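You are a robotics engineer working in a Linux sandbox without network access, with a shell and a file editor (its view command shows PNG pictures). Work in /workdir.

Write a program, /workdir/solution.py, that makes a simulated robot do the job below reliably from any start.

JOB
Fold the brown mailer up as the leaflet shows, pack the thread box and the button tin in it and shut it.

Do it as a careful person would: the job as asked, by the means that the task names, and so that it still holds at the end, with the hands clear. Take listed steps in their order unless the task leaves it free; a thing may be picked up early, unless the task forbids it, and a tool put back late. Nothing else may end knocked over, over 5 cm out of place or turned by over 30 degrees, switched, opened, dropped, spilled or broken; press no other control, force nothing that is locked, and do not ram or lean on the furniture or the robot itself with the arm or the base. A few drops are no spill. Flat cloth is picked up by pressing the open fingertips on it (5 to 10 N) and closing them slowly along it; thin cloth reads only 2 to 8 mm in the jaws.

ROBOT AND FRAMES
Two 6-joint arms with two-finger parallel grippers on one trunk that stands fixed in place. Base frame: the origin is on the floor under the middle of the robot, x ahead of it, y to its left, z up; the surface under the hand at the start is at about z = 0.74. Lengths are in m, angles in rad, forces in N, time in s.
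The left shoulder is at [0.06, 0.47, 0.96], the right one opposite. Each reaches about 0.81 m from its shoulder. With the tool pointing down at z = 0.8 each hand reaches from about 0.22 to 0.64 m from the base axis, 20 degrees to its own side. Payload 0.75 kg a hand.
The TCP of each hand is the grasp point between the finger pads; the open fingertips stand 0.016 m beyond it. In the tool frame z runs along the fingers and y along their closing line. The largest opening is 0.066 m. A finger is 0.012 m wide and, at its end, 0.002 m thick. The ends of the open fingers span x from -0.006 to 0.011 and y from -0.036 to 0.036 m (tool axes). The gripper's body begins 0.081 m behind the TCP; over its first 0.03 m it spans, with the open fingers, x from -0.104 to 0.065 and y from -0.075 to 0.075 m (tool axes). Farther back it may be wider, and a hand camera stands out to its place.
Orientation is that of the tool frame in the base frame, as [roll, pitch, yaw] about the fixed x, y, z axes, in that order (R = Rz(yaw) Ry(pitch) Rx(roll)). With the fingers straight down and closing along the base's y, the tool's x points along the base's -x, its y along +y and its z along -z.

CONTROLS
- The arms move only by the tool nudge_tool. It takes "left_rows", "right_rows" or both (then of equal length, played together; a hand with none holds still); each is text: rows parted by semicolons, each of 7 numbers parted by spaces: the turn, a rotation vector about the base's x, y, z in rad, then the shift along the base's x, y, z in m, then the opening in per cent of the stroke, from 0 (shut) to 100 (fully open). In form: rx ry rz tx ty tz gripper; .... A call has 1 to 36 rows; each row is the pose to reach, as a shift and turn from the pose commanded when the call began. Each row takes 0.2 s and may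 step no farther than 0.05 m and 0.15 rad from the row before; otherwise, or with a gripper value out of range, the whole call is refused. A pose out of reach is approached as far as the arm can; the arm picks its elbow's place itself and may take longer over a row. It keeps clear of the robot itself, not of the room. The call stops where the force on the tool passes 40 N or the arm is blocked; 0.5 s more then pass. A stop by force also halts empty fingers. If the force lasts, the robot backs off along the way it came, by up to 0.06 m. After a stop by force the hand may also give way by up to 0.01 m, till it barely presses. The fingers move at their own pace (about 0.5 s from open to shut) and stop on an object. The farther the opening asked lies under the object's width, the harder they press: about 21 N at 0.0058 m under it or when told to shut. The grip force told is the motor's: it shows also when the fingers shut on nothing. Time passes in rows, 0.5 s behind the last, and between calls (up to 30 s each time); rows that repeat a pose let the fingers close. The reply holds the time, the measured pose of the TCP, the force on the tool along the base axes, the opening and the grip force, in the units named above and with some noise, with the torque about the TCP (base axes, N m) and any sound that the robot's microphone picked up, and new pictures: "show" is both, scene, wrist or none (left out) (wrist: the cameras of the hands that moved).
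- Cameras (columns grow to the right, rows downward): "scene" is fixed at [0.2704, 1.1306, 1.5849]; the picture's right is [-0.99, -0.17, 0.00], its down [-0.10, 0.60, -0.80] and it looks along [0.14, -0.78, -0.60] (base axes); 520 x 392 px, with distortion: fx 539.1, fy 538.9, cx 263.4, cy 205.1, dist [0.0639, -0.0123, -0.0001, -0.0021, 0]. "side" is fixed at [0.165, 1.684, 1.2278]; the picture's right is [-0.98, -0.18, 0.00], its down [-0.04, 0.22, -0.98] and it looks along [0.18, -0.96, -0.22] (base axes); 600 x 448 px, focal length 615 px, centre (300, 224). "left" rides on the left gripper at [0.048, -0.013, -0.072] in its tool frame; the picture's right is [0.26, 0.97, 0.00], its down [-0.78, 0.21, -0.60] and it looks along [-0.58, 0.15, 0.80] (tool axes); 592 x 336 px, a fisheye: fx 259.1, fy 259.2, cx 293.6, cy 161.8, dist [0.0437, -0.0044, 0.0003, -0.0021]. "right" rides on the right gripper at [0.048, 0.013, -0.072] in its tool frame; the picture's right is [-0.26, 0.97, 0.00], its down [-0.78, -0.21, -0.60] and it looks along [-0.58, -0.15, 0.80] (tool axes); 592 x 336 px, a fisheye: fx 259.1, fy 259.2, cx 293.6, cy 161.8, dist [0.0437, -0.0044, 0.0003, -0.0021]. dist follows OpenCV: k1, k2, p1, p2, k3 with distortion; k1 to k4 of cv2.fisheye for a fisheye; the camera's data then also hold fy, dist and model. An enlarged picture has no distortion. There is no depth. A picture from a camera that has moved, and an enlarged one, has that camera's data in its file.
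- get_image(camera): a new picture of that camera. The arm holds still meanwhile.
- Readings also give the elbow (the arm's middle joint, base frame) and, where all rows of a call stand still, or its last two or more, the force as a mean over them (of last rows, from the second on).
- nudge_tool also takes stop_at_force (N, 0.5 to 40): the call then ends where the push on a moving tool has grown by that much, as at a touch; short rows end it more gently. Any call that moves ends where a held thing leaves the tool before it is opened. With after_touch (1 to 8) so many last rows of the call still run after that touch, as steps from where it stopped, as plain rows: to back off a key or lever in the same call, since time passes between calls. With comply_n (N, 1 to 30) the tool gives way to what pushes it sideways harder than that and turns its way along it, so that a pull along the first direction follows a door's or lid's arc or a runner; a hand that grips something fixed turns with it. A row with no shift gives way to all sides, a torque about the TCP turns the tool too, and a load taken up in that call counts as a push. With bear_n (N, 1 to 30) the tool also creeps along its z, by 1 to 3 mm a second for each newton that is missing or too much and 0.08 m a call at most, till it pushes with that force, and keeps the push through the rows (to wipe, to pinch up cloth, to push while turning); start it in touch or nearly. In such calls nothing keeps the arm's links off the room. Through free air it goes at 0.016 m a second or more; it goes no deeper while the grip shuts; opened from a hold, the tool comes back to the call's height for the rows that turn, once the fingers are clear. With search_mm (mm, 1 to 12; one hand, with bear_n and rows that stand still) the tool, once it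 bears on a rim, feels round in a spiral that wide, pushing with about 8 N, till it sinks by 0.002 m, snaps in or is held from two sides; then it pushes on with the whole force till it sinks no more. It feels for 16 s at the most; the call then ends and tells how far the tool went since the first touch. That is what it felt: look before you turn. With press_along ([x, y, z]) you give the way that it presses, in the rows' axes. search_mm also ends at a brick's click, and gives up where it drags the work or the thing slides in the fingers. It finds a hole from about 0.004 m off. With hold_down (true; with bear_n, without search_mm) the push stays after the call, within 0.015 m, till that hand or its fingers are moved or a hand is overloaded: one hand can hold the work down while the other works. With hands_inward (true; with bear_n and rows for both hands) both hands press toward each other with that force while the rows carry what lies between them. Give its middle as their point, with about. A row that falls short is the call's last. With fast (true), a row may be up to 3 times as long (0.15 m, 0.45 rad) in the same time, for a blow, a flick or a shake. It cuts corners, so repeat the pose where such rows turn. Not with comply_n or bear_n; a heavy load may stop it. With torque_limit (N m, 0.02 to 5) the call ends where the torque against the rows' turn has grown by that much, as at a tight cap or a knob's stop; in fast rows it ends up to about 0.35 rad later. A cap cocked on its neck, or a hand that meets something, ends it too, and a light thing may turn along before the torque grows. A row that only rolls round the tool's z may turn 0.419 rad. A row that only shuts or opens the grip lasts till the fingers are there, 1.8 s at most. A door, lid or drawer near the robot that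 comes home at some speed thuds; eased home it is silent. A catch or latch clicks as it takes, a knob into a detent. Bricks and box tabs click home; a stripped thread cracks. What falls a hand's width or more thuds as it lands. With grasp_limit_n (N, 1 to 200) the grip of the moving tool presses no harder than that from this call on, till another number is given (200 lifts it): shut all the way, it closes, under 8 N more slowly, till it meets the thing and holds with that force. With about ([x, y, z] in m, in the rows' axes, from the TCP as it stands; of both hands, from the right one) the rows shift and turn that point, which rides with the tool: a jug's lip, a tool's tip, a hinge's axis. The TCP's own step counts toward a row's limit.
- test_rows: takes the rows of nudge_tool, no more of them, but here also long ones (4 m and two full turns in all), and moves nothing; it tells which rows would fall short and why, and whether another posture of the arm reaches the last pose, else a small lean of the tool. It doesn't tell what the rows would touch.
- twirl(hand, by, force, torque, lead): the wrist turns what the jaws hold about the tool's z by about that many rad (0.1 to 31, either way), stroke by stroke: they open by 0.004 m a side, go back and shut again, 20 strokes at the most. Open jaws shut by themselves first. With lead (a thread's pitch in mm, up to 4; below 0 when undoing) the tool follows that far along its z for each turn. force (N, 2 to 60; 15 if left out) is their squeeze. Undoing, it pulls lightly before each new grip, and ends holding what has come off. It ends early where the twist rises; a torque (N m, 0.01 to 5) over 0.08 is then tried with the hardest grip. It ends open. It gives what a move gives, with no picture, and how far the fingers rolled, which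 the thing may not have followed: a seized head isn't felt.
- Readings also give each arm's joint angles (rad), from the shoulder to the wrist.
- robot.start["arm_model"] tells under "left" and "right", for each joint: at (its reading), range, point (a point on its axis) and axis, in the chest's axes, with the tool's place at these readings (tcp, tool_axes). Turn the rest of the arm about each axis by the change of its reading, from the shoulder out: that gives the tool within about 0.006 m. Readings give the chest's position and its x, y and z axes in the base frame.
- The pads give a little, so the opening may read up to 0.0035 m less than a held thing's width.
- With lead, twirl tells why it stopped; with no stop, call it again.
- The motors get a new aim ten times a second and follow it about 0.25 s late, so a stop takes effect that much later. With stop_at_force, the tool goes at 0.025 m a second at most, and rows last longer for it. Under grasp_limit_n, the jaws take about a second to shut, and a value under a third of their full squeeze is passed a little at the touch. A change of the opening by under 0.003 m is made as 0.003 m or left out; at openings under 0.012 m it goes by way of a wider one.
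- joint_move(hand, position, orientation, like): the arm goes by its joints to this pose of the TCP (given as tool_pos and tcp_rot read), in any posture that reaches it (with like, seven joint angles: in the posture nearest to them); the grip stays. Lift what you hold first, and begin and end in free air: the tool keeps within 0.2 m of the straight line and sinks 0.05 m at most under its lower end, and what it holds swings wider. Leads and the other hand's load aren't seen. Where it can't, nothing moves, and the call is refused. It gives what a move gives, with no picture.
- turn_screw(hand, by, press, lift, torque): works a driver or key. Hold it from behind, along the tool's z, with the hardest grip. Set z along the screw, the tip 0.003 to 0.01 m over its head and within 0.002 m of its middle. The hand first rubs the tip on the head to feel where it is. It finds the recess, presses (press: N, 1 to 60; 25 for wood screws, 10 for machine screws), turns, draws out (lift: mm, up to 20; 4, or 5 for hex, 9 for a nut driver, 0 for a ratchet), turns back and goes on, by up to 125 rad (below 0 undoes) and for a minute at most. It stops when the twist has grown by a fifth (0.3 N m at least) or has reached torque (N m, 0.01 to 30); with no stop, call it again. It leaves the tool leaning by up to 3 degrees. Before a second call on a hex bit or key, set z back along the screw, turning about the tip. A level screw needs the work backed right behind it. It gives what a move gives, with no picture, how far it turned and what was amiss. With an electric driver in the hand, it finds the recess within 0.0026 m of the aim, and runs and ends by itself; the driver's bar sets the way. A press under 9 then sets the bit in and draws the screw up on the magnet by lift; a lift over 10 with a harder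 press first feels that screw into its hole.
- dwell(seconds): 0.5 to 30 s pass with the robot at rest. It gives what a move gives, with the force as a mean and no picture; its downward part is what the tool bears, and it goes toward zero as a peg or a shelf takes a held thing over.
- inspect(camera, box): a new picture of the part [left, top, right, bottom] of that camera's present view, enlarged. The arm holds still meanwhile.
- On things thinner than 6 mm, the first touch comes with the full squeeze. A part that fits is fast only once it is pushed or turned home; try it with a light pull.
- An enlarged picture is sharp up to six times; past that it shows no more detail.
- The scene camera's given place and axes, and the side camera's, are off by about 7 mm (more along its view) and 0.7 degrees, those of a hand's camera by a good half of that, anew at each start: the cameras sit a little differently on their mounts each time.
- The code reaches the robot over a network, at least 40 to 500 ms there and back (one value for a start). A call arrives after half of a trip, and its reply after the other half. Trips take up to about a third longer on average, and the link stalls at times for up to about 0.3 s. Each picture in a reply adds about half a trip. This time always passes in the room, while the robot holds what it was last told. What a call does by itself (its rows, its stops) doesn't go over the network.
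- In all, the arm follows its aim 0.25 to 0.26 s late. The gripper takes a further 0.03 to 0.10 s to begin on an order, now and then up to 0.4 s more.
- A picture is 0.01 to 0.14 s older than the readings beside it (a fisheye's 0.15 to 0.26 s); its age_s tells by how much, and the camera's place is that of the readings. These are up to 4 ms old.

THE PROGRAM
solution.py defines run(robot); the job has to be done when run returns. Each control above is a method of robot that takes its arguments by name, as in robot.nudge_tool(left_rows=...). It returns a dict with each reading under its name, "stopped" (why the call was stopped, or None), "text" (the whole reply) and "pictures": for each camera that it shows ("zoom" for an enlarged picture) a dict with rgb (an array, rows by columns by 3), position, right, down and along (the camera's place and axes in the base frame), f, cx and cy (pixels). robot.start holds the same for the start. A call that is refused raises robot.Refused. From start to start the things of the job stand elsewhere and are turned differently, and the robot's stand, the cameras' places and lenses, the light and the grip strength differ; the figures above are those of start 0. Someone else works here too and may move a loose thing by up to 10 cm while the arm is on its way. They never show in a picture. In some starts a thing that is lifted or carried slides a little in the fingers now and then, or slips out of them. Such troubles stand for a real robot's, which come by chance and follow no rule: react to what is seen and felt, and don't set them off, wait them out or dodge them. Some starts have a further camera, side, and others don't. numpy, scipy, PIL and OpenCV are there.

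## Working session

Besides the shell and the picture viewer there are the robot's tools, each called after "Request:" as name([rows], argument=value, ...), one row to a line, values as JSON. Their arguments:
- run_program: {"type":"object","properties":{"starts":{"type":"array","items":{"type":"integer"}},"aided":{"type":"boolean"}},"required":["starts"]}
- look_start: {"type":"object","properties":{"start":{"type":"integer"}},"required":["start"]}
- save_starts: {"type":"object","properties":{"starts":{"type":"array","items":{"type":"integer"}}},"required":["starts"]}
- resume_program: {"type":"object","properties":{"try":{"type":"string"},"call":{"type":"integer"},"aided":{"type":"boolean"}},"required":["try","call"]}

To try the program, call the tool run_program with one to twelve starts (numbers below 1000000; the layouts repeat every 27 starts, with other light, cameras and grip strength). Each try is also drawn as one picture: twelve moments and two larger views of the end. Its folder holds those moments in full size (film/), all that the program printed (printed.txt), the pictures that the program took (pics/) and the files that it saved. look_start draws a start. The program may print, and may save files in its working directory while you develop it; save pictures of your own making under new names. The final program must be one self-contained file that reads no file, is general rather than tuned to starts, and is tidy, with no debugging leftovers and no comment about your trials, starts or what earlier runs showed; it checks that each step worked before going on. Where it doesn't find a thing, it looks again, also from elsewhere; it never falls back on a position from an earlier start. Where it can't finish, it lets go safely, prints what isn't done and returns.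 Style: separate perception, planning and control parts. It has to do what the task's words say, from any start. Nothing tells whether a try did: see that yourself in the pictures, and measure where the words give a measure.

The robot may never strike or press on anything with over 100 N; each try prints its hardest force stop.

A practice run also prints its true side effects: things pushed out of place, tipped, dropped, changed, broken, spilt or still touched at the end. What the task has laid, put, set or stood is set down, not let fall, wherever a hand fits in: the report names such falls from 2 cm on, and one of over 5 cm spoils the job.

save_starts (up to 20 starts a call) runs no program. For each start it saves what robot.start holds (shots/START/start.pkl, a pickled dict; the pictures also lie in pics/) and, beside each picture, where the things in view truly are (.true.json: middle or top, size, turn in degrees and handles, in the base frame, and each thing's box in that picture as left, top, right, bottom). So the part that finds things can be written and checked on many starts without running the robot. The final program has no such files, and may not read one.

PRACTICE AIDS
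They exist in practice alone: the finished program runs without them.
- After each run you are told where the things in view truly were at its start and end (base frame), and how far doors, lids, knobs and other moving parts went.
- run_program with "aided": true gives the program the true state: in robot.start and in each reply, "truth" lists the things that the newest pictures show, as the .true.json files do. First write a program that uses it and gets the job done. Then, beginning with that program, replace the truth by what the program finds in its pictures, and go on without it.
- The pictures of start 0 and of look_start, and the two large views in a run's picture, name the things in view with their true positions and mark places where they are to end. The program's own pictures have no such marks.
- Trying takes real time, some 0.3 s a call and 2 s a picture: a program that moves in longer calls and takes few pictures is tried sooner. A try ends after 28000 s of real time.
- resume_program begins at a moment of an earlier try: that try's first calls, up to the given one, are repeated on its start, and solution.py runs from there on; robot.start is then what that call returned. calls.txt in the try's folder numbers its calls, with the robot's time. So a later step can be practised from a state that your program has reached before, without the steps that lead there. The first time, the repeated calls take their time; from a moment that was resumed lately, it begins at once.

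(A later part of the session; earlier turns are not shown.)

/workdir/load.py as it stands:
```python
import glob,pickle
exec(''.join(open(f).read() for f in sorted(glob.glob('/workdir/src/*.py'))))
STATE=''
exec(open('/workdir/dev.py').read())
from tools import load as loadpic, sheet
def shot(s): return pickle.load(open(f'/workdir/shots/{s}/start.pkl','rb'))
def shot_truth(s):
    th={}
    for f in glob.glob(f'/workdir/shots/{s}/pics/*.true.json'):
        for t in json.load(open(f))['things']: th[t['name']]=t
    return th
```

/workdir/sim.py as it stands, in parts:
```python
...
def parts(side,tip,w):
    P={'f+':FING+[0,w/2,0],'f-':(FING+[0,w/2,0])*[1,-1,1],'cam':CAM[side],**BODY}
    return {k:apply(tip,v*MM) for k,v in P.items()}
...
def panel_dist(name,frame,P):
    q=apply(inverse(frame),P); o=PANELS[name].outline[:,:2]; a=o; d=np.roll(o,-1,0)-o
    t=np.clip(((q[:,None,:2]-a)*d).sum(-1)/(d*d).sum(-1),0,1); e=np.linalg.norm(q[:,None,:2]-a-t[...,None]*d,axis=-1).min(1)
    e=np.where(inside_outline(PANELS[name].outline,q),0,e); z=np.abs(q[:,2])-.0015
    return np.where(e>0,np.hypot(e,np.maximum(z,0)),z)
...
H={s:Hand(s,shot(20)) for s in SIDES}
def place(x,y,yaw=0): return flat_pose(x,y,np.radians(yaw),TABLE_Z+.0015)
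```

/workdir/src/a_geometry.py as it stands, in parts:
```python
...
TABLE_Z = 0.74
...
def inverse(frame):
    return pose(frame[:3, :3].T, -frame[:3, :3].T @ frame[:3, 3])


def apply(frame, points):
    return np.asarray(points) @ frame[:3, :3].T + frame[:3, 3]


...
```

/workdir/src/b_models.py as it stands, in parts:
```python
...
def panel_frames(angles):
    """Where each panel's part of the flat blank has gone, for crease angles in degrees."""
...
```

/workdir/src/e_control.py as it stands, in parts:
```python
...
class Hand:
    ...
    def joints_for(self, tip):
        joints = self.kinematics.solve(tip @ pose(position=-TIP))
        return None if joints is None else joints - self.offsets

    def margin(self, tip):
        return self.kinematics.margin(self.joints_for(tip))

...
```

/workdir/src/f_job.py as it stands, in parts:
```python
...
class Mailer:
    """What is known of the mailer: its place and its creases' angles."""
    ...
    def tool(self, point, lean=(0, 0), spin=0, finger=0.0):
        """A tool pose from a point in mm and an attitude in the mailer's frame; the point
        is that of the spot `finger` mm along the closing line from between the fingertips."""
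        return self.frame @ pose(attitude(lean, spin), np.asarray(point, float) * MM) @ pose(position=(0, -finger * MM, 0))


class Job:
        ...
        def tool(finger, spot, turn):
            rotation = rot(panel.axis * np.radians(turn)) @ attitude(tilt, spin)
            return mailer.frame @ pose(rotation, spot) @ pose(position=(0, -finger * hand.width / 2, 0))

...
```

Request:
resume_program(try="025_start20", call=65, aided=true)

```text
start 20: the program ran to its end; ended at 162 s after 18 calls; force stops 0; side effects: parcel is still touched; parcel lid is still touched; parcel left dust is still touched; picture: runs/028_start20/film.png
truly, at the start (base frame, m): brown mailer middle [0.335, 0.095, 0.741], turned -80.0 degrees; thread box middle [0.421, -0.202, 0.753], turned 24.0 degrees; brown mailer inside top [0.339, 0.095, 0.743], turned -80.0 degrees; button tin middle [0.461, -0.277, 0.752], turned 38.0 degrees; brown mailer back wall middle [0.415, 0.109, 0.741], turned to -0.0 degrees (shut 90.0, open 0.0); brown mailer front wall middle [0.256, 0.08, 0.741], turned to -0.0 degrees (shut 90.0, open 0.0); brown mailer left outer wall middle [0.314, 0.211, 0.741], turned to -0.0 degrees (shut 90.0, open 0.0); brown mailer right outer wall middle [0.356, -0.022, 0.741], turned to -0.0 degrees (shut 90.0, open 0.0); brown mailer left back ear middle [0.394, 0.214, 0.741], turned to 0.0 degrees (shut 90.0, open 0.0); brown mailer left front ear middle [0.238, 0.186, 0.741], turned to -0.0 degrees (shut 90.0, open 0.0); brown mailer right back ear middle [0.432, 0.003, 0.741], turned to 0.0 degrees (shut 90.0, open 0.0); brown mailer right front ear middle [0.276, -0.025, 0.741], turned to -0.0 degrees (shut 90.0, open 0.0); brown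 mailer left wall top middle [0.308, 0.243, 0.741], turned to -0.0 degrees (shut 90.0, open 0.0); brown mailer right wall top middle [0.362, -0.054, 0.741], turned to -0.0 degrees (shut 90.0, open 0.0); brown mailer lid middle [0.493, 0.123, 0.741], turned to -0.0 degrees (shut 90.0, open 0.0); brown mailer left inner wall middle [0.303, 0.275, 0.741], turned to -0.0 degrees (shut 90.0, open 0.0)
truly, at the end (base frame, m): brown mailer middle [0.362, 0.151, 0.741], turned -86.0 degrees; thread box middle [0.421, -0.202, 0.753], turned 24.0 degrees; brown mailer inside top [0.366, 0.151, 0.743], turned -86.0 degrees; button tin middle [0.461, -0.277, 0.752], turned 38.0 degrees; brown mailer left lid wing middle [0.465, 0.255, 0.834], turned to 20.5 degrees (shut 90.0, open 0.0); brown mailer right outer wall middle [0.369, 0.033, 0.742], turned to 0.0 degrees (shut 90.0, open 0.0); brown mailer lid middle [0.477, 0.158, 0.829], turned to 0.9 degrees (shut 90.0, open 0.0); brown mailer left back ear middle [0.423, 0.262, 0.764], turned to 0.1 degrees (shut 90.0, open 0.0); brown mailer right front ear middle [0.289, 0.038, 0.742], turned to 0.0 degrees (shut 90.0, open 0.0); brown mailer back wall middle [0.431, 0.155, 0.765], turned to 53.4 degrees (shut 90.0, open 0.0); brown mailer front wall middle [0.281, 0.146, 0.742], turned to 0.0 degrees (shut 90.0, open 0.0); brown mailer right back ear middle [0.436, 0.048, 0.764], turned to 0.0 degrees (shut 90.0, open 0.0); brown mailer right wall top middle [0.371, 0.0, 0.742], turned to -0.0 degrees (shut 90.0, open 0.0); brown mailer tuck flap middle [0.521, 0.161, 0.891], turned to 0.1 degrees (shut 90.0, open 0.0); brown mailer right inner wall middle [0.373, -0.032, 0.742], turned to -0.0 degrees (shut 90.0, open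 0.0); brown mailer left outer wall middle [0.354, 0.268, 0.742], turned to 0.0 degrees (shut 90.0, open 0.0)
truly, parts that move: brown mailer back wall turns from 90 (shut) to 0 (open) degrees: -0 at the start, -0 to 87.6 on the way, 53.4 at the end; brown mailer front wall turns from 90 (shut) to 0 (open) degrees: -0 at the start, -0 to -0 on the way, 0 at the end; brown mailer left outer wall turns from 90 (shut) to 0 (open) degrees: -0 at the start, -0 to -0 on the way, 0 at the end; brown mailer right outer wall turns from 90 (shut) to 0 (open) degrees: -0 at the start, -0 to -0 on the way, 0 at the end; brown mailer left back ear turns from 90 (shut) to 0 (open) degrees: 0 at the start, 0 to 0.1 on the way, 0.1 at the end; brown mailer left front ear turns from 90 (shut) to 0 (open) degrees: -0 at the start, -0 to -0 on the way, 0 at the end; brown mailer right back ear turns from 90 (shut) to 0 (open) degrees: 0 at the start, 0 to 0 on the way, 0 at the end; brown mailer right front ear turns from 90 (shut) to 0 (open) degrees: -0 at the start, -0 to -0 on the way, 0 at the end
  r hold (-5 -48 3) miss (-0 2 -1) 2d w0.0 F(-0 1 12) T[71]  (362 151 741 y3 t0) LLW=19
  l in (127 86 -1) (128 47 53) miss (0 2 -1) 1d w66.0 F(6 -0 -4) 
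  l 30 (122 72 29) (100 35 80) miss (6 12 -6) 2d w66.0 F(11 1 -11) T[79]  (365 150 742 y1 t0) BW=26 LLW=34
  l 92 (56 69 75) (-9 69 89) miss (4 5 1) 1d w66.0 F(2 1 -6) T[81]  (362 151 741 y4 t0) BW=88 LLW=20
  l relax (101 62 55) (58 33 97) miss (1 2 1) 0d w66.0 F(-8 2 2) T[83]  (362 151 741 y4 t0) BW=53 LLW=20
CK relax 83
FAILURE the right hand cannot reach [0.4 0.  0.8]
CK end 83
```

```bash
cd /workdir && cat > t.py <<'E'
from sim import *
import itertools
PL=(place(.365,.15,0),place(.365,.205,0),place(.365,.12,0))
moving=['back','lid','tuck','right wing','right back ear']
FR=[panel_frames({'back':a}) for a in range(90,166,5)]
h1=((-5,-50,30),(-32,-28),-30)
print([np.degrees(H['right'].joints_for(Mailer(p).tool(*h1))) for p in PL])
for (u,v) in ((-15,-140),):
  best=[]
  for la,lb,sp in itertools.product(range(-40,11,10),range(-50,-19,10),range(-90,31,15)):
    if np.hypot(la,lb)>52: continue
    Ts=[Mailer(p).tool((u,v,5),(la,lb),sp) for p in PL]
    m=[H['right'].margin(T) for T in Ts]
    if min(m)<.08: continue
    P=parts('right',Ts[0],0)
    low=min(Q[:,2].min() for k,Q in P.items() if k[0]!='f')-TABLE_Z
    Q=np.vstack([x[::3] for x in P.values()]); Q=apply(inverse(PL[0]),Q)
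    d=min(panel_dist(n,F[n],Q).min() for n in moving for F in FR)
    dq=max(np.abs(H['right'].joints_for(T)-H['right'].joints_for(Mailer(p).tool(*h1))).max() for T,p in zip(Ts,PL))
    if low>.015 and d>.008: best.append((round(dq,2),round(d*1000),round(low*1000),round(min(m),2),la,lb,sp))
  best.sort(); [print(*b) for b in best[:8]]
E
time python3 t.py
```

```text
[array([ 67.9,  49.7,  76.4, -51.7,  22.7, 140.9]), array([ 70. ,  59.8,  55.3, -38. ,  31.9, 126.8]), array([ 66.5,  45.4,  85.6, -61.5,  19.2, 150.5])]
1.13 11 24 0.15 -30 -30 30
1.13 12 29 0.1 -30 -30 15
2.23 12 17 0.3 10 -40 -75
2.23 12 20 0.29 10 -40 -45
2.23 14 16 0.3 10 -40 -60
2.24 14 16 0.3 10 -40 -90
2.42 13 23 0.36 0 -40 -60
2.42 14 24 0.36 0 -40 -45
real	0m21.081s
user	0m21.161s
sys	0m0.072s
```

```bash
cd /workdir && ls && wc -l src/*.py *.py && cat exp.py
```

```text
an1.py
an2.py
an3.py
blank.py
build.py
cal1.pkl
dev.py
exp.py
fing.py
geo.py
kin.py
lay.py
lib0.py
load.py
pics
runs
sheet.py
shots
sim.py
solution.py
src
start0
t.py
tools.py
trk.py
v
    83 src/a_geometry.py
   167 src/b_models.py
   193 src/c_perception.py
    28 src/d_planning.py
   194 src/e_control.py
   122 src/f_job.py
    20 an1.py
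    27 an2.py
    19 an3.py
    56 blank.py
    14 build.py
    82 dev.py
    21 exp.py
    53 fing.py
    21 geo.py
    25 kin.py
    19 lay.py
    35 lib0.py
    11 load.py
     6 sheet.py
    47 sim.py
   893 solution.py
    21 t.py
    26 tools.py
     9 trk.py
  2192 total
def arc(e,a,r,v,off=-1.5):
    a=np.radians(a); return (e*(51.5+r*np.cos(a)-off*np.sin(a)),v,r*np.sin(a)+off*np.cos(a))
def experiment(job):
    A=job.arms; L,R=A.left,A.right; M=job.mailer
    def hold(p,le,sp):
        R.push=np.zeros(3); A.move(R,shifted(R.goal,UP*.025),M.tool((*p,30),le,sp),M.tool((*p,12),le,sp),speed=.1); A.settle(R); A.move(R,M.tool((*p,4),le,sp),speed=.02); A.press(R,12); fing(job,R,'hold'); truth(job)
    hold((-5,-50),(-32,-28),-30)
    S=lambda p,sp=0,le=(0,55):M.tool(p,le,sp,33.3)
    A.move(L,S((140,140,45)),speed=.12); A.move(L,S((140,135,2)),speed=.05); A.settle(L)
    A.move(L,S((134,112,0)),S((127,84,0)),speed=.04); fing(job,L,'in'); print()
    W=lambda a,v,le,sp:S(arc(1,a,73,v,-2.5),sp,le)
    path=[(5,72,(0,55),0),(15,62,(0,55),-5),(30,60,(0,55),-20),(50,60,(0,55),-40),(70,62,(0,55),-60),(92,64,(10,50),-85),(105,64,(20,42),-105),(122,64,(22,28),-135),(135,66,(18,15),-155),(150,66,(12,8),-170),(162,66,(5,3),-175)]
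    for i,j in ((0,3),(3,6)):
        A.move(L,*[W(*p) for p in path[i:j]],speed=.05); fing(job,L,path[j-1][0]); truth(job)
    A.move(L,*[W(*p) for p in path[4:2:-1]],speed=.06);fing(job,L,'relax'); truth(job)
    checkpoint(job,'relax')
    hold((-15,-138),(0,-38),90)
    for i,j in ((4,6),(6,8),(8,9),(9,11)):
        A.move(L,*[W(*p) for p in path[i:j]],speed=.05); fing(job,L,path[j-1][0]); snap(job,('side',))
    A.move(L,*[W(*p) for p in [(150,67,(12,8),-170),(130,67,(20,15),-175),(110,67,(30,25),-175),(85,67,(35,35),-175),(70,80,(35,35),-175)]],speed=.06); L.trim*=0
    fing(job,L,'out'); snap(job)
```

```bash
cd /workdir && cat src/a_geometry.py src/b_models.py src/d_planning.py
```

```text
"""Fold a roll-end mailer, pack the thread box and the button tin in it and shut it."""
import cv2
import numpy as np
from scipy.ndimage import map_coordinates
from scipy.optimize import least_squares
from scipy.spatial.transform import Rotation

# ---------------------------------------------------------------- geometry

MM = 0.001
TABLE_Z = 0.74
SIDES = {"left": 1, "right": -1}
UP = np.array([0.0, 0.0, 1.0])


class Failure(Exception):
    """A step of the job could not be done."""


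class Stopped(Failure):
    """A move ended before its last row."""


def unit(v):
    v = np.asarray(v, float)
    return v / np.linalg.norm(v, axis=-1, keepdims=True)


def rot(vector):
    """Rotation matrix of a rotation vector."""
    x, y, z = vector
    angle = np.sqrt(x * x + y * y + z * z)
    if angle < 1e-12:
        return np.eye(3)
    k = np.array([[0, -z, y], [z, 0, -x], [-y, x, 0]]) / angle
    return np.eye(3) + np.sin(angle) * k + (1 - np.cos(angle)) * (k @ k)


def rotvec(matrix):
    return Rotation.from_matrix(matrix).as_rotvec()


def pose(rotation=np.eye(3), position=(0, 0, 0)):
    out = np.eye(4)
    out[:3, :3], out[:3, 3] = rotation, position
    return out


def twist(x):
    """Pose from a rotation vector followed by a shift."""
    return pose(rot(x[:3]), x[3:6])


def inverse(frame):
    return pose(frame[:3, :3].T, -frame[:3, :3].T @ frame[:3, 3])


def apply(frame, points):
    return np.asarray(points) @ frame[:3, :3].T + frame[:3, 3]


def turn_about(point, vector):
    rotation = rot(vector)
    return pose(rotation, point - rotation @ point)


def shifted(frame, shift):
    return pose(frame[:3, :3], frame[:3, 3] + shift)


def between(a, b, part):
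    turn = rotvec(b[:3, :3] @ a[:3, :3].T)
    return pose(rot(turn * part) @ a[:3, :3], a[:3, 3] + (b[:3, 3] - a[:3, 3]) * part)


def flat_pose(x, y, yaw, z):
    return pose(rot(UP * yaw), (x, y, z))


def wrap(angle):
    return (angle + np.pi) % (2 * np.pi) - np.pi


# ---------------------------------------------------------------- models

CARD = 3 * MM
OPENING = 0.066
TIP = np.array([2.5, 0, 17]) * MM  # middle between the fingertips, in the tool frame


class Panel:
    """A stiff panel of the blank. The mailer's frame has its origin in the middle of the
    floor panel, x toward the lid and y to the left; a positive angle folds a panel up."""

    def __init__(self, parent, pivot, outward, outline, creases):
        self.parent = parent
        self.pivot = np.append(pivot, 0) * MM
        self.outward = np.append(outward, 0).astype(float)
        self.axis = np.cross(self.outward, UP)
        self.outline = np.c_[outline, np.zeros(len(outline))] * MM
        self.creases = creases  # indices of the outline's sides that are no cut edges


def mailer_panels():
    def both(half):
        return half + [(x, -y) for x, y in half[::-1]]

    def across(half):
        return half + [(-x, y) for x, y in half[::-1]]

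    panels = {
        "floor": Panel(None, (0, 0), (0, 0), both([(-51.5, 88.2), (51.5, 88.2)]), {0, 1, 2, 3}),
        "front": Panel("floor", (-51.5, 0), (-1, 0),
                       both([(-101, 3), (-104, 8), (-110.5, 10), (-110.5, 85.5), (-51.5, 85.5)]), {3, 4, 5}),
        "back": Panel("floor", (51.5, 0), (1, 0), both([(51.5, 85.5), (110.4, 85.5)]), {0, 1, 2, 3}),
        "lid": Panel("back", (110.4, 0), (1, 0), both([(110.4, 77.5), (210.2, 77.5)]), {0, 1, 2, 3}),
        "tuck": Panel("lid", (210.2, 0), (1, 0),
                      both([(210.2, 72.7), (241, 72.6), (249.5, 70.9), (256.4, 66), (261.2, 59), (262.9, 51)]), {11}),
    }
    ear = [(55, 84.8), (55, 128.5), (58.5, 132), (93, 132), (107, 108), (108.5, 84.8)]
    wing = [(113.5, 76.8), (113.8, 83), (119.6, 97.3), (135, 112.8), (155, 126.6), (186, 126.6), (203.7, 76.8)]
    for side, s in SIDES.items():
        def add(name, parent, y, outline, creases):
            panels[f"{side} {name}"] = Panel(parent, (0, s * y), (0, s), [(a, s * b) for a, b in outline], creases)

        add("outer", "floor", 88.2, across([(53, 88.2), (53, 147.2)]), {1, 3})
        add("top", f"{side} outer", 147.2, across([(49, 147.2), (49, 154.2)]), {1, 3})
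        add("inner", f"{side} top", 154.2, across([(49, 154.2), (46, 211.3), (10, 211.3), (10, 214.3)]), {2, 3, 4, 7})
        add("front ear", "front", 84.8, [(-a, b) for a, b in ear], {5})
        add("back ear", "back", 84.8, ear, {5})
        add("wing", "lid", 76.8, wing, {6})
    return panels


PANELS = mailer_panels()


def panel_frames(angles):
    """Where each panel's part of the flat blank has gone, for crease angles in degrees."""
    frames = {}
    for name, panel in PANELS.items():
        if panel.parent is None:
            frames[name] = np.eye(4)
        else:
            turn = turn_about(panel.pivot, panel.axis * np.radians(angles.get(name, 0.0)))
            frames[name] = frames[panel.parent] @ turn
    return frames


def cut_edge_samples(spacing=4 * MM):
    """Points along the cut edges of the flat blank, their outward normals and their panels."""
    points, normals, names = [], [], []
    for name, panel in PANELS.items():
        ring = panel.outline
        sense = np.sign(np.cross(ring, np.roll(ring, -1, 0))[:, 2].sum())
        for i, (a, b) in enumerate(zip(ring, np.roll(ring, -1, 0))):
            count = int(np.linalg.norm(b - a) / spacing)
            if i in panel.creases or count < 2:
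                continue
            points += [a + (b - a) * (k + 0.5) / count for k in range(count)]
            normals += [sense * np.cross(unit(b - a), UP)] * count
            names += [name] * count
    return np.array(points), np.array(normals), np.array(names)


def inside_outline(outline, points):
    x, y = points[..., 0, None], points[..., 1, None]
    (x0, y0), (x1, y1) = outline[:, :2].T, np.roll(outline, -1, 0)[:, :2].T
    crosses = ((y0 > y) != (y1 > y)) & (x < x0 + (y - y0) * (x1 - x0) / (y1 - y0 + 1e-15))
    return crosses.sum(-1) % 2 == 1


def blank_border():
    """Samples of the flat blank's outer border, on its upper face."""
    points, normals, _ = cut_edge_samples()
    free = ~np.any([inside_outline(p.outline, points + 5 * MM * normals) for p in PANELS.values()], axis=0)
    return points[free] + UP * CARD / 2, normals[free]


def finger_border():
    """Points and tangents of the open fingers' ends, as the hand's own camera sees them."""
    near, far, outer = np.array([[7.5, 33.3, 17.2], [-2.4, 33.3, 17.2], [7.5, 35.5, 17.2]]) * MM
    up_outer, up_far = np.array([0.208, 0.41, -1]), np.array([-0.348, 0.093, -1])
    rise, part = np.arange(3, 36, 2)[:, None] * MM, np.linspace(0.2, 0.8, 6)[:, None]
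    points = np.vstack([outer + rise * up_outer, near + part * (far - near), far + rise * up_far])
    tangents = unit(np.vstack([0 * rise - up_outer, 0 * part + far - near, 0 * rise + up_far]))
    mirror = np.array([1, -1, 1])
    return np.vstack([points, points * mirror]), np.vstack([tangents, -tangents * mirror])


class Kinematics:
    """One arm's six joints. Poses are those of the TCP as the motors read it."""

    JOINTS = [0, 1, 3, 4, 5, 6]

    def __init__(self, start, side):
        model = start["arm_model"][side]
        axes, origin = np.array(start["chest axes"]), np.array(start["chest position"])
        self.home = np.array(model["at"])[self.JOINTS]
        self.limits = np.array(model["range"])[self.JOINTS]
        self.points = np.array(model["point"])[self.JOINTS] @ axes + origin
        self.axes = unit(np.array(model["axis"])[self.JOINTS] @ axes)
        rotation = Rotation.from_matrix((np.array(model["tool_axes"]) @ axes).T).as_matrix()
        self.tool = pose(rotation, np.array(model["tcp"]) @ axes + origin)
        self.upright, self.points, self.axes = self.chain(np.zeros(6))
        self.tool, self.home = self.upright, np.zeros(6)
        self.shoulder, elbow, wrist = self.points[[1, 2, 4]]
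        self.upper, self.fore = np.linalg.norm(elbow - self.shoulder), np.linalg.norm(wrist - elbow)
        self.crook = np.arctan2(*(elbow - self.shoulder)[[0, 2]])
        self.wrist = apply(inverse(self.upright), wrist)

    def chain(self, joints):
        frame, points, axes = np.eye(4), [], []
        for point, axis, angle in zip(self.points, self.axes, joints - self.home):
            points.append(apply(frame, point))
            axes.append(frame[:3, :3] @ axis)
            frame = frame @ turn_about(point, axis * angle)
        return frame @ self.tool, np.array(points), np.array(axes)

    def forward(self, joints):
        return self.chain(joints)[0]

    def jacobian(self, joints):
        tool, points, axes = self.chain(joints)
        return np.vstack([np.cross(axes, tool[:3, 3] - points).T, axes.T])

    def solve(self, tool):
        """Joint angles for a pose, elbow up and wrist bent down; None if it is too far."""
        reach = apply(tool, self.wrist) - self.shoulder
        span = np.linalg.norm(reach)
        if not 0.1 < span < self.upper + self.fore - 2 * MM:
            return None
        azimuth, dip = np.arctan2(reach[1], reach[0]), np.arccos(reach[2] / span)
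        upper = dip - np.arccos((self.upper ** 2 + span ** 2 - self.fore ** 2) / (2 * self.upper * span))
        fore = dip + np.arccos((self.fore ** 2 + span ** 2 - self.upper ** 2) / (2 * self.fore * span))
        rest = (rot(UP * azimuth) @ rot([0, fore, 0])).T @ tool[:3, :3] @ self.upright[:3, :3].T
        roll, bend = np.arctan2(rest[1, 2], rest[0, 2]), np.arccos(np.clip(rest[2, 2], -1, 1))
        spin = np.arctan2(rest[2, 1], -rest[2, 0])
        sense = np.sign(self.axes[:, 2])
        return np.array([sense[0] * azimuth, upper - self.crook, fore - upper + self.crook,
                         sense[3] * roll, bend, sense[5] * spin])

    def margin(self, joints):
        """How far a posture is from the joints' ends and from a straight wrist or elbow."""
        if joints is None:
            return -1.0
        ends = min((joints - self.limits[:, 0]).min(), (self.limits[:, 1] - joints).min())
        return min(ends, joints[4] - 0.08, joints[2] - self.crook - 0.15)


# ---------------------------------------------------------------- planning

DOWN = np.diag([-1.0, 1.0, -1.0])


def attitude(lean=(0, 0), spin=0):
    """Tool rotation, in degrees: fingers down with the camera toward -x, spun about the
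    vertical, then leaned so that the wrist goes toward the vector `lean`."""
    return rot(np.cross(UP, np.radians([*lean, 0]))) @ rot(UP * np.radians(spin)) @ DOWN


def survey_poses(hand, mailer):
    """Poses that show the blank to a hand's camera from differing postures."""
    spot = apply(mailer, [0.03, 0.03 * SIDES[hand.side], 0])
    way = spot - hand.kinematics.shoulder
    facing = rot(UP * np.arctan2(way[1], way[0]))
    poses = []
    for back, aside, spin, distance in [(10, 0, 0, 0.14), (35, -20, 60, 0.12), (0, 15, 100, 0.11),
                                        (35, 0, 0, 0.09), (30, 25, -50, 0.12), (5, -20, -100, 0.11)]:
        for more in range(0, 60, 5):
            rotation = facing @ attitude((-back - more, aside), spin)
            tip = pose(rotation, spot - rotation[:, 2] * (distance + more * MM))
            if hand.margin(tip) > 0.1 and tip[2, 3] > TABLE_Z + 0.06:
                poses.append(tip)
                break
    return poses
```

```bash
cd /workdir && cat src/e_control.py src/f_job.py
```

```text
# ---------------------------------------------------------------- control

FRICTION = np.array([3, 13, 11, 6, 8, 8]) * 1e-3  # how far each joint trails its command, rad
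STIFFNESS = np.array([45, 265, 227, 10.4, 37, 10.4])  # N m a radian
MOST_TRIM = np.array([0.08, 0.03, 0.03, 0.2, 0.08, 0.08])  # as much as some 10 N at the fingertips need
ROW_TIME = 0.2


def step_length(a, b):
    """The step between two poses, as a part of the longest that a row may take."""
    return max(np.linalg.norm((b - a)[:3, 3]) / 0.048, np.linalg.norm(rotvec(b[:3, :3] @ a[:3, :3].T)) / 0.145)


class Hand:
    """One arm. Poses given to it are true poses of the point between the fingertips."""

    def __init__(self, side, start):
        self.side = side
        self.kinematics = Kinematics(start, side)
        self.offsets, self.trim, self.heading = np.zeros(6), np.zeros(6), np.zeros(6)
        self.push, self.pushing_finger = np.zeros(3), 0
        self.read(start)
        self.aim, self.grip = self.joints.copy(), 100.0
        self.told_mount = inverse(self.kinematics.forward(self.joints)) @ Picture(start["pictures"][side]).told
        self.mount = self.seen_mount = self.told_mount
        self.mount_weight = np.diag(1 / MOUNT_SPREAD)
        self.command = self.kinematics.forward(self.joints + self.sag(self.joints))

    def read(self, reply):
        self.joints = np.array(reply[f"{self.side}_joint angles"])[Kinematics.JOINTS]
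        self.width = reply[f"{self.side}_gripper_width"]
        self.force = np.array(reply[f"{self.side}_ft_force"])

    def tip_at(self, joints):
        return self.kinematics.forward(joints + self.offsets) @ pose(position=TIP)

    def joints_for(self, tip):
        joints = self.kinematics.solve(tip @ pose(position=-TIP))
        return None if joints is None else joints - self.offsets

    def margin(self, tip):
        return self.kinematics.margin(self.joints_for(tip))

    @property
    def tip(self):
        return self.tip_at(self.joints)

    @property
    def goal(self):
        return self.tip_at(self.aim)

    @property
    def camera(self):
        return self.kinematics.forward(self.joints + self.offsets) @ self.mount

    def sag(self, joints):
        """What to add to the joints' command against their sagging under the arm's weight."""
        upper, fore = np.sin(joints[1] + self.kinematics.crook), np.sin(joints[1] + joints[2])
        return -np.array([0, 0.012 * upper + 0.009 * fore, 0.007 * fore, 0, 0, 0])

    def strain(self, joints):
        """What to add to the joints' command so that the pushing finger exerts its push."""
        lever = self.kinematics.forward(joints)[:3, :3] @ (TIP + [0, self.pushing_finger * self.width / 2, 0])
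        return self.kinematics.jacobian(joints).T @ np.r_[self.push, np.cross(lever, self.push)] / STIFFNESS

    def command_for(self, joints):
        """Take `joints` as the next aim; the pose to command for it, leading each joint by its friction."""
        self.heading = np.clip(self.heading + (joints - self.aim) / 0.003, -1, 1)
        self.aim = joints
        return self.kinematics.forward(joints + self.sag(joints) + self.strain(joints) + self.trim + FRICTION * self.heading)

    def rows(self, commands):
        """The text of one call's rows."""
        begin, self.command = self.command, commands[-1]
        rows = [(*rotvec(c[:3, :3] @ begin[:3, :3].T), *(c - begin)[:3, 3], self.grip) for c in commands]
        return ";".join(" ".join(f"{x:.6f}" for x in row) for row in rows)

    def halted(self):
        """A stop has made the measured pose the commanded one."""
        self.aim, self.command = self.joints.copy(), self.kinematics.forward(self.joints)
        self.trim, self.push = np.zeros(6), np.zeros(3)

    def correct(self, bearing=None, gain=0.8):
        """Trim the command by what the hand misses of its aim, except along the direction it bears on."""
        miss = self.aim - self.joints
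        if bearing is not None:
            tip, goal = self.tip, self.goal
            level = self.joints_for(shifted(goal, bearing * (bearing @ (tip - goal)[:3, 3])))
            miss = miss if level is None else level - self.joints
        overshot = (miss * self.heading < 0) & (np.abs(miss) > 0.002)
        self.heading = np.where(overshot, -np.sign(self.heading), self.heading)
        self.trim = np.clip(self.trim + gain * miss * np.where(overshot, 0.5, 1), -MOST_TRIM, MOST_TRIM)

    def line(self, tips, speed=0.1):
        """Joint angles, row by row, along straight lines through the poses."""
        rows, last = [], self.goal
        for tip in tips:
            turn = np.linalg.norm(rotvec(tip[:3, :3] @ last[:3, :3].T))
            way = max(np.linalg.norm(tip[:3, 3] - last[:3, 3]), turn * 0.1)
            count = max(1, int(np.ceil(max(way / (speed * ROW_TIME), turn / 0.1) - 0.01)))
            rows += [self.joints_for(between(last, tip, (k + 1) / count)) for k in range(count)]
            last = tip
        if min(self.kinematics.margin(joints) for joints in rows) < 0:
            raise Failure(f"the {self.side} hand cannot reach {np.round(last[:3, 3], 3)}")
        return rows

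    def swing(self, tip):
        """Joint angles, row by row, on the joints' direct way to a pose."""
        if self.margin(tip) < 0:
            raise Failure(f"the {self.side} hand cannot reach {np.round(tip[:3, 3], 3)}")
        change = self.joints_for(tip) - self.aim
        rates = [self.kinematics.jacobian(self.aim + part * change) @ change for part in np.linspace(0, 1, 5)]
        count = int(max(max(np.linalg.norm(r[:3]) / 0.033, np.linalg.norm(r[3:]) / 0.11) for r in rates)) + 1
        return [self.aim + change * (k + 1) / count for k in range(count)]


class Arms:
    """Both arms and the cameras."""

    def __init__(self, robot):
        self.robot = robot
        self.hands = {side: Hand(side, robot.start) for side in SIDES}
        self.left, self.right = self.hands["left"], self.hands["right"]
        self.fixed = {name: np.eye(4) for name in ("scene", "side") if name in robot.start["pictures"]}
        self.reply = None

    def take(self, reply):
        self.reply = reply
        for hand in self.hands.values():
            hand.read(reply)

    def anchor(self, hand):
        """Make the commanded pose known by giving it outright."""
        hand.command = hand.command_for(hand.aim)
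        self.take(self.robot.joint_move(hand=hand.side, position=hand.command[:3, 3].tolist(),
                                        orientation=Rotation.from_matrix(hand.command[:3, :3]).as_euler("xyz").tolist(),
                                        like=np.insert(hand.aim, 2, 0.0).tolist()))

    def play(self, paths, **options):
        """Run rows of joint angles; `paths` maps hands to their rows."""
        steps, last = [], {hand: hand.command for hand in paths}
        for k in range(max(len(path) for path in paths.values())):
            new = {hand: hand.command_for(path[min(k, len(path) - 1)]) for hand, path in paths.items()}
            parts = int(max(step_length(last[hand], new[hand]) for hand in paths)) + 1
            steps += [{hand: between(last[hand], new[hand], (i + 1) / parts) for hand in paths} for i in range(parts)]
            last = new
        for first in range(0, len(steps), 36):
            rows = {f"{hand.side}_rows": hand.rows([step[hand] for step in steps[first:first + 36]]) for hand in paths}
            self.take(self.robot.nudge_tool(**rows, **options))
            if self.reply["stopped"] or "out of reach" in self.reply["text"]:
                for hand in paths:
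                    hand.halted()
                raise Stopped(f"a move fell short: {self.reply['stopped'] or self.reply['text'].split('out of reach')[1][:150]}")

    def move(self, hand, *tips, speed=0.1, **options):
        self.play({hand: hand.line(tips, speed)}, **options)

    def swing(self, hand, tip):
        hand.trim, hand.push = np.zeros(6), np.zeros(3)
        self.play({hand: hand.swing(tip)})

    def set_grip(self, hand, width, **options):
        hand.grip = float(np.clip(100 * width / OPENING, 0, 100))
        self.play({hand: [hand.aim] * 3}, **options)

    def settle(self, hand, tolerance=1.2 * MM):
        """In free air, trim the command until the hand is where it is aimed."""
        for _ in range(3):
            if np.linalg.norm((hand.tip - hand.goal)[:3, 3]) < tolerance:
                break
            hand.correct()
            self.play({hand: [hand.aim]})

    def press(self, hand, force, finger=0):
        """Bear down where the hand stands with about that force."""
        hand.push, hand.pushing_finger = -UP * force, finger
        self.play({hand: [hand.aim] * 2})

    def track(self, hand, tips, speed=0.05, bearing=None):
        """Go through the poses under load, trimming the command after each."""
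        for tip in tips:
            self.move(hand, tip, speed=speed)
            hand.correct(bearing)

    def look(self, name):
        picture = Picture(self.robot.get_image(camera=name)["pictures"][name])
        if name in self.hands:
            hand = self.hands[name]
            picture.frame = hand.camera
        else:
            picture.frame = picture.told @ self.fixed[name]
        return picture


# ---------------------------------------------------------------- the job

class Mailer:
    """What is known of the mailer: its place and its creases' angles."""

    def __init__(self, frame):
        self.frame, self.angles = frame, {}

    def tool(self, point, lean=(0, 0), spin=0, finger=0.0):
        """A tool pose from a point in mm and an attitude in the mailer's frame; the point
        is that of the spot `finger` mm along the closing line from between the fingertips."""
        return self.frame @ pose(attitude(lean, spin), np.asarray(point, float) * MM) @ pose(position=(0, -finger * MM, 0))


class Job:
    def __init__(self, robot):
        self.arms = Arms(robot)
        self.mailer = None

    def rest_pose(self, hand):
        s = SIDES[hand.side]
        return pose(attitude(spin=-30 * s), (0.34, 0.33 * s, 0.98))

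    def survey(self):
        arms = self.arms
        pictures = [Picture(arms.robot.start["pictures"][name]) for name in ("scene", "left", "right")]
        frame, _ = search_blank(pictures, (0.35, 0.1), 0.25, np.radians(np.arange(-60, 61, 4)))
        for hand, picture in zip(arms.hands.values(), pictures[1:]):
            found = find_mount(picture, hand.mount)
            hand.seen_mount, hand.mount_weight = found
            hand.mount = hand.seen_mount
            arms.anchor(hand)
        arms.play({hand: hand.swing(self.rest_pose(hand)) for hand in arms.hands.values()})
        views = []
        for hand in arms.hands.values():
            for tip in survey_poses(hand, frame):
                arms.play({hand: hand.swing(tip) + [hand.joints_for(tip)] * 2})
                picture = arms.look(hand.side)
                yaw = rotvec(frame[:3, :3])[2]
                near, score = search_blank([picture], frame[:2, 3], 0.05, yaw + np.radians(np.arange(-9, 10, 3)))
                fit = fit_blank(picture, near)
                if fit is not None:
                    views.append((hand.side, hand.joints.copy(), 0, *fit))
            arms.swing(hand, self.rest_pose(hand))
        (frame,), misses = calibrate(arms.hands, views, [frame])
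        print(frame[:3, 3] * 1000, np.degrees(rotvec(frame[:3, :3])), misses)
        self.mailer = Mailer(frame)
        for name in arms.fixed:
            picture = arms.look(name)
            near, _ = search_blank([picture], frame[:2, 3], 0.04, rotvec(frame[:3, :3])[2] + np.radians([-2, 0, 2]))
            fit = fit_blank(picture, near)
            if fit is not None:
                arms.fixed[name] = inverse(picture.told) @ frame @ fit[0]

    def locate_blank(self, hand, reach=0.05):
        frame, picture = self.mailer.frame, self.arms.look(hand.side)
        near, _ = search_blank([picture], frame[:2, 3], reach, rotvec(frame[:3, :3])[2] + np.radians(np.arange(-12, 13, 3)))
        seen = picture.frame @ inverse(fit_blank(picture, near)[0])
        self.mailer.frame = flat_pose(*seen[:2, 3], rotvec(seen[:3, :3])[2], frame[2, 3])

    def slide_blank(self, target):
        arms, hand, mailer = self.arms, self.arms.left, self.mailer
        spot = (20, 20)
        arms.swing(hand, mailer.tool((*spot, 70)))
        arms.move(hand, mailer.tool((*spot, 12)), mailer.tool((*spot, 0)), speed=0.04)
        arms.press(hand, 8)
        mailer.frame = target
        arms.move(hand, mailer.tool((*spot, 0)), speed=0.04)
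        hand.push = np.zeros(3)
        arms.move(hand, mailer.tool((*spot, 15)), speed=0.04)
        arms.move(hand, mailer.tool((*spot, 120)))
        self.locate_blank(hand)

    def raise_flap(self, hand, name, along, span, spin, tilt=(0, 0), angle=45):
        """Raise a flat flap by its edge: one finger closes on the edge, `span` mm from the crease,
        the other bears on the card behind the crease, and the hand turns about that one."""
        arms, mailer, panel = self.arms, self.mailer, PANELS[name]
        near = int(np.sign(attitude(spin=spin)[:, 1] @ panel.outward))
        corner = 5 * MM * np.sin(np.radians(np.linalg.norm(tilt)))
        edge = panel.pivot + MM * (along * np.abs(panel.axis) + span * panel.outward) + UP * (corner - CARD / 2)

        def tool(finger, spot, turn):
            rotation = rot(panel.axis * np.radians(turn)) @ attitude(tilt, spin)
            return mailer.frame @ pose(rotation, spot) @ pose(position=(0, -finger * hand.width / 2, 0))

        def fingertip(finger):
            return apply(inverse(mailer.frame) @ hand.tip, [0, finger * hand.width / 2, 0])

        arms.set_grip(hand, OPENING)
        arms.swing(hand, tool(near, edge + MM * (7 * panel.outward + 50 * UP), -4))
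        arms.move(hand, tool(near, edge + MM * (7 * panel.outward + 6 * UP), -4), speed=0.06)
        arms.settle(hand)
        arms.move(hand, tool(near, edge + MM * (7 * panel.outward - 3 * UP), -4), speed=0.02)
        fing(self, hand, 'down'); print()
        arms.move(hand, tool(near, edge - MM * (4 * panel.outward + 3 * UP), -4), speed=0.02)
        fing(self, hand, 'touch'); print()
        lean, spot = -2.4, fingertip(near)
        arms.move(hand, tool(near, spot, lean), speed=0.02)
        arms.press(hand, 11, -near)
        for _ in range(4):
            spot = fingertip(-near)
            step = (spot - fingertip(near))[2] / MM
            fing(self, hand, 'step %.1f' % step); print()
            if 2.3 < step < 3.3:
                break
            lean -= np.degrees((2.9 - step) / 66)
            arms.move(hand, tool(-near, spot, lean), speed=0.02)
        arms.set_grip(hand, (span - 6) * MM, grasp_limit_n=6)
        fing(self, hand, 'closed'); print()
        spot = fingertip(-near)
        arms.move(hand, tool(-near, spot, lean + 8), speed=0.015)
        fing(self, hand, '8'); print()
        arms.move(hand, tool(-near, spot, angle), speed=0.025)
        fing(self, hand, 'up'); snap(self, ('side',))
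        held = hand.width > (span - 4.5) * MM
        hand.push = np.zeros(3)
        away = [tool(-near, spot + MM * (12 * panel.outward + height * UP), turn) for turn, height in ((angle, 25), (0, 50))]
        arms.set_grip(hand, OPENING)
        arms.move(hand, *away, speed=0.1)
        return held
```

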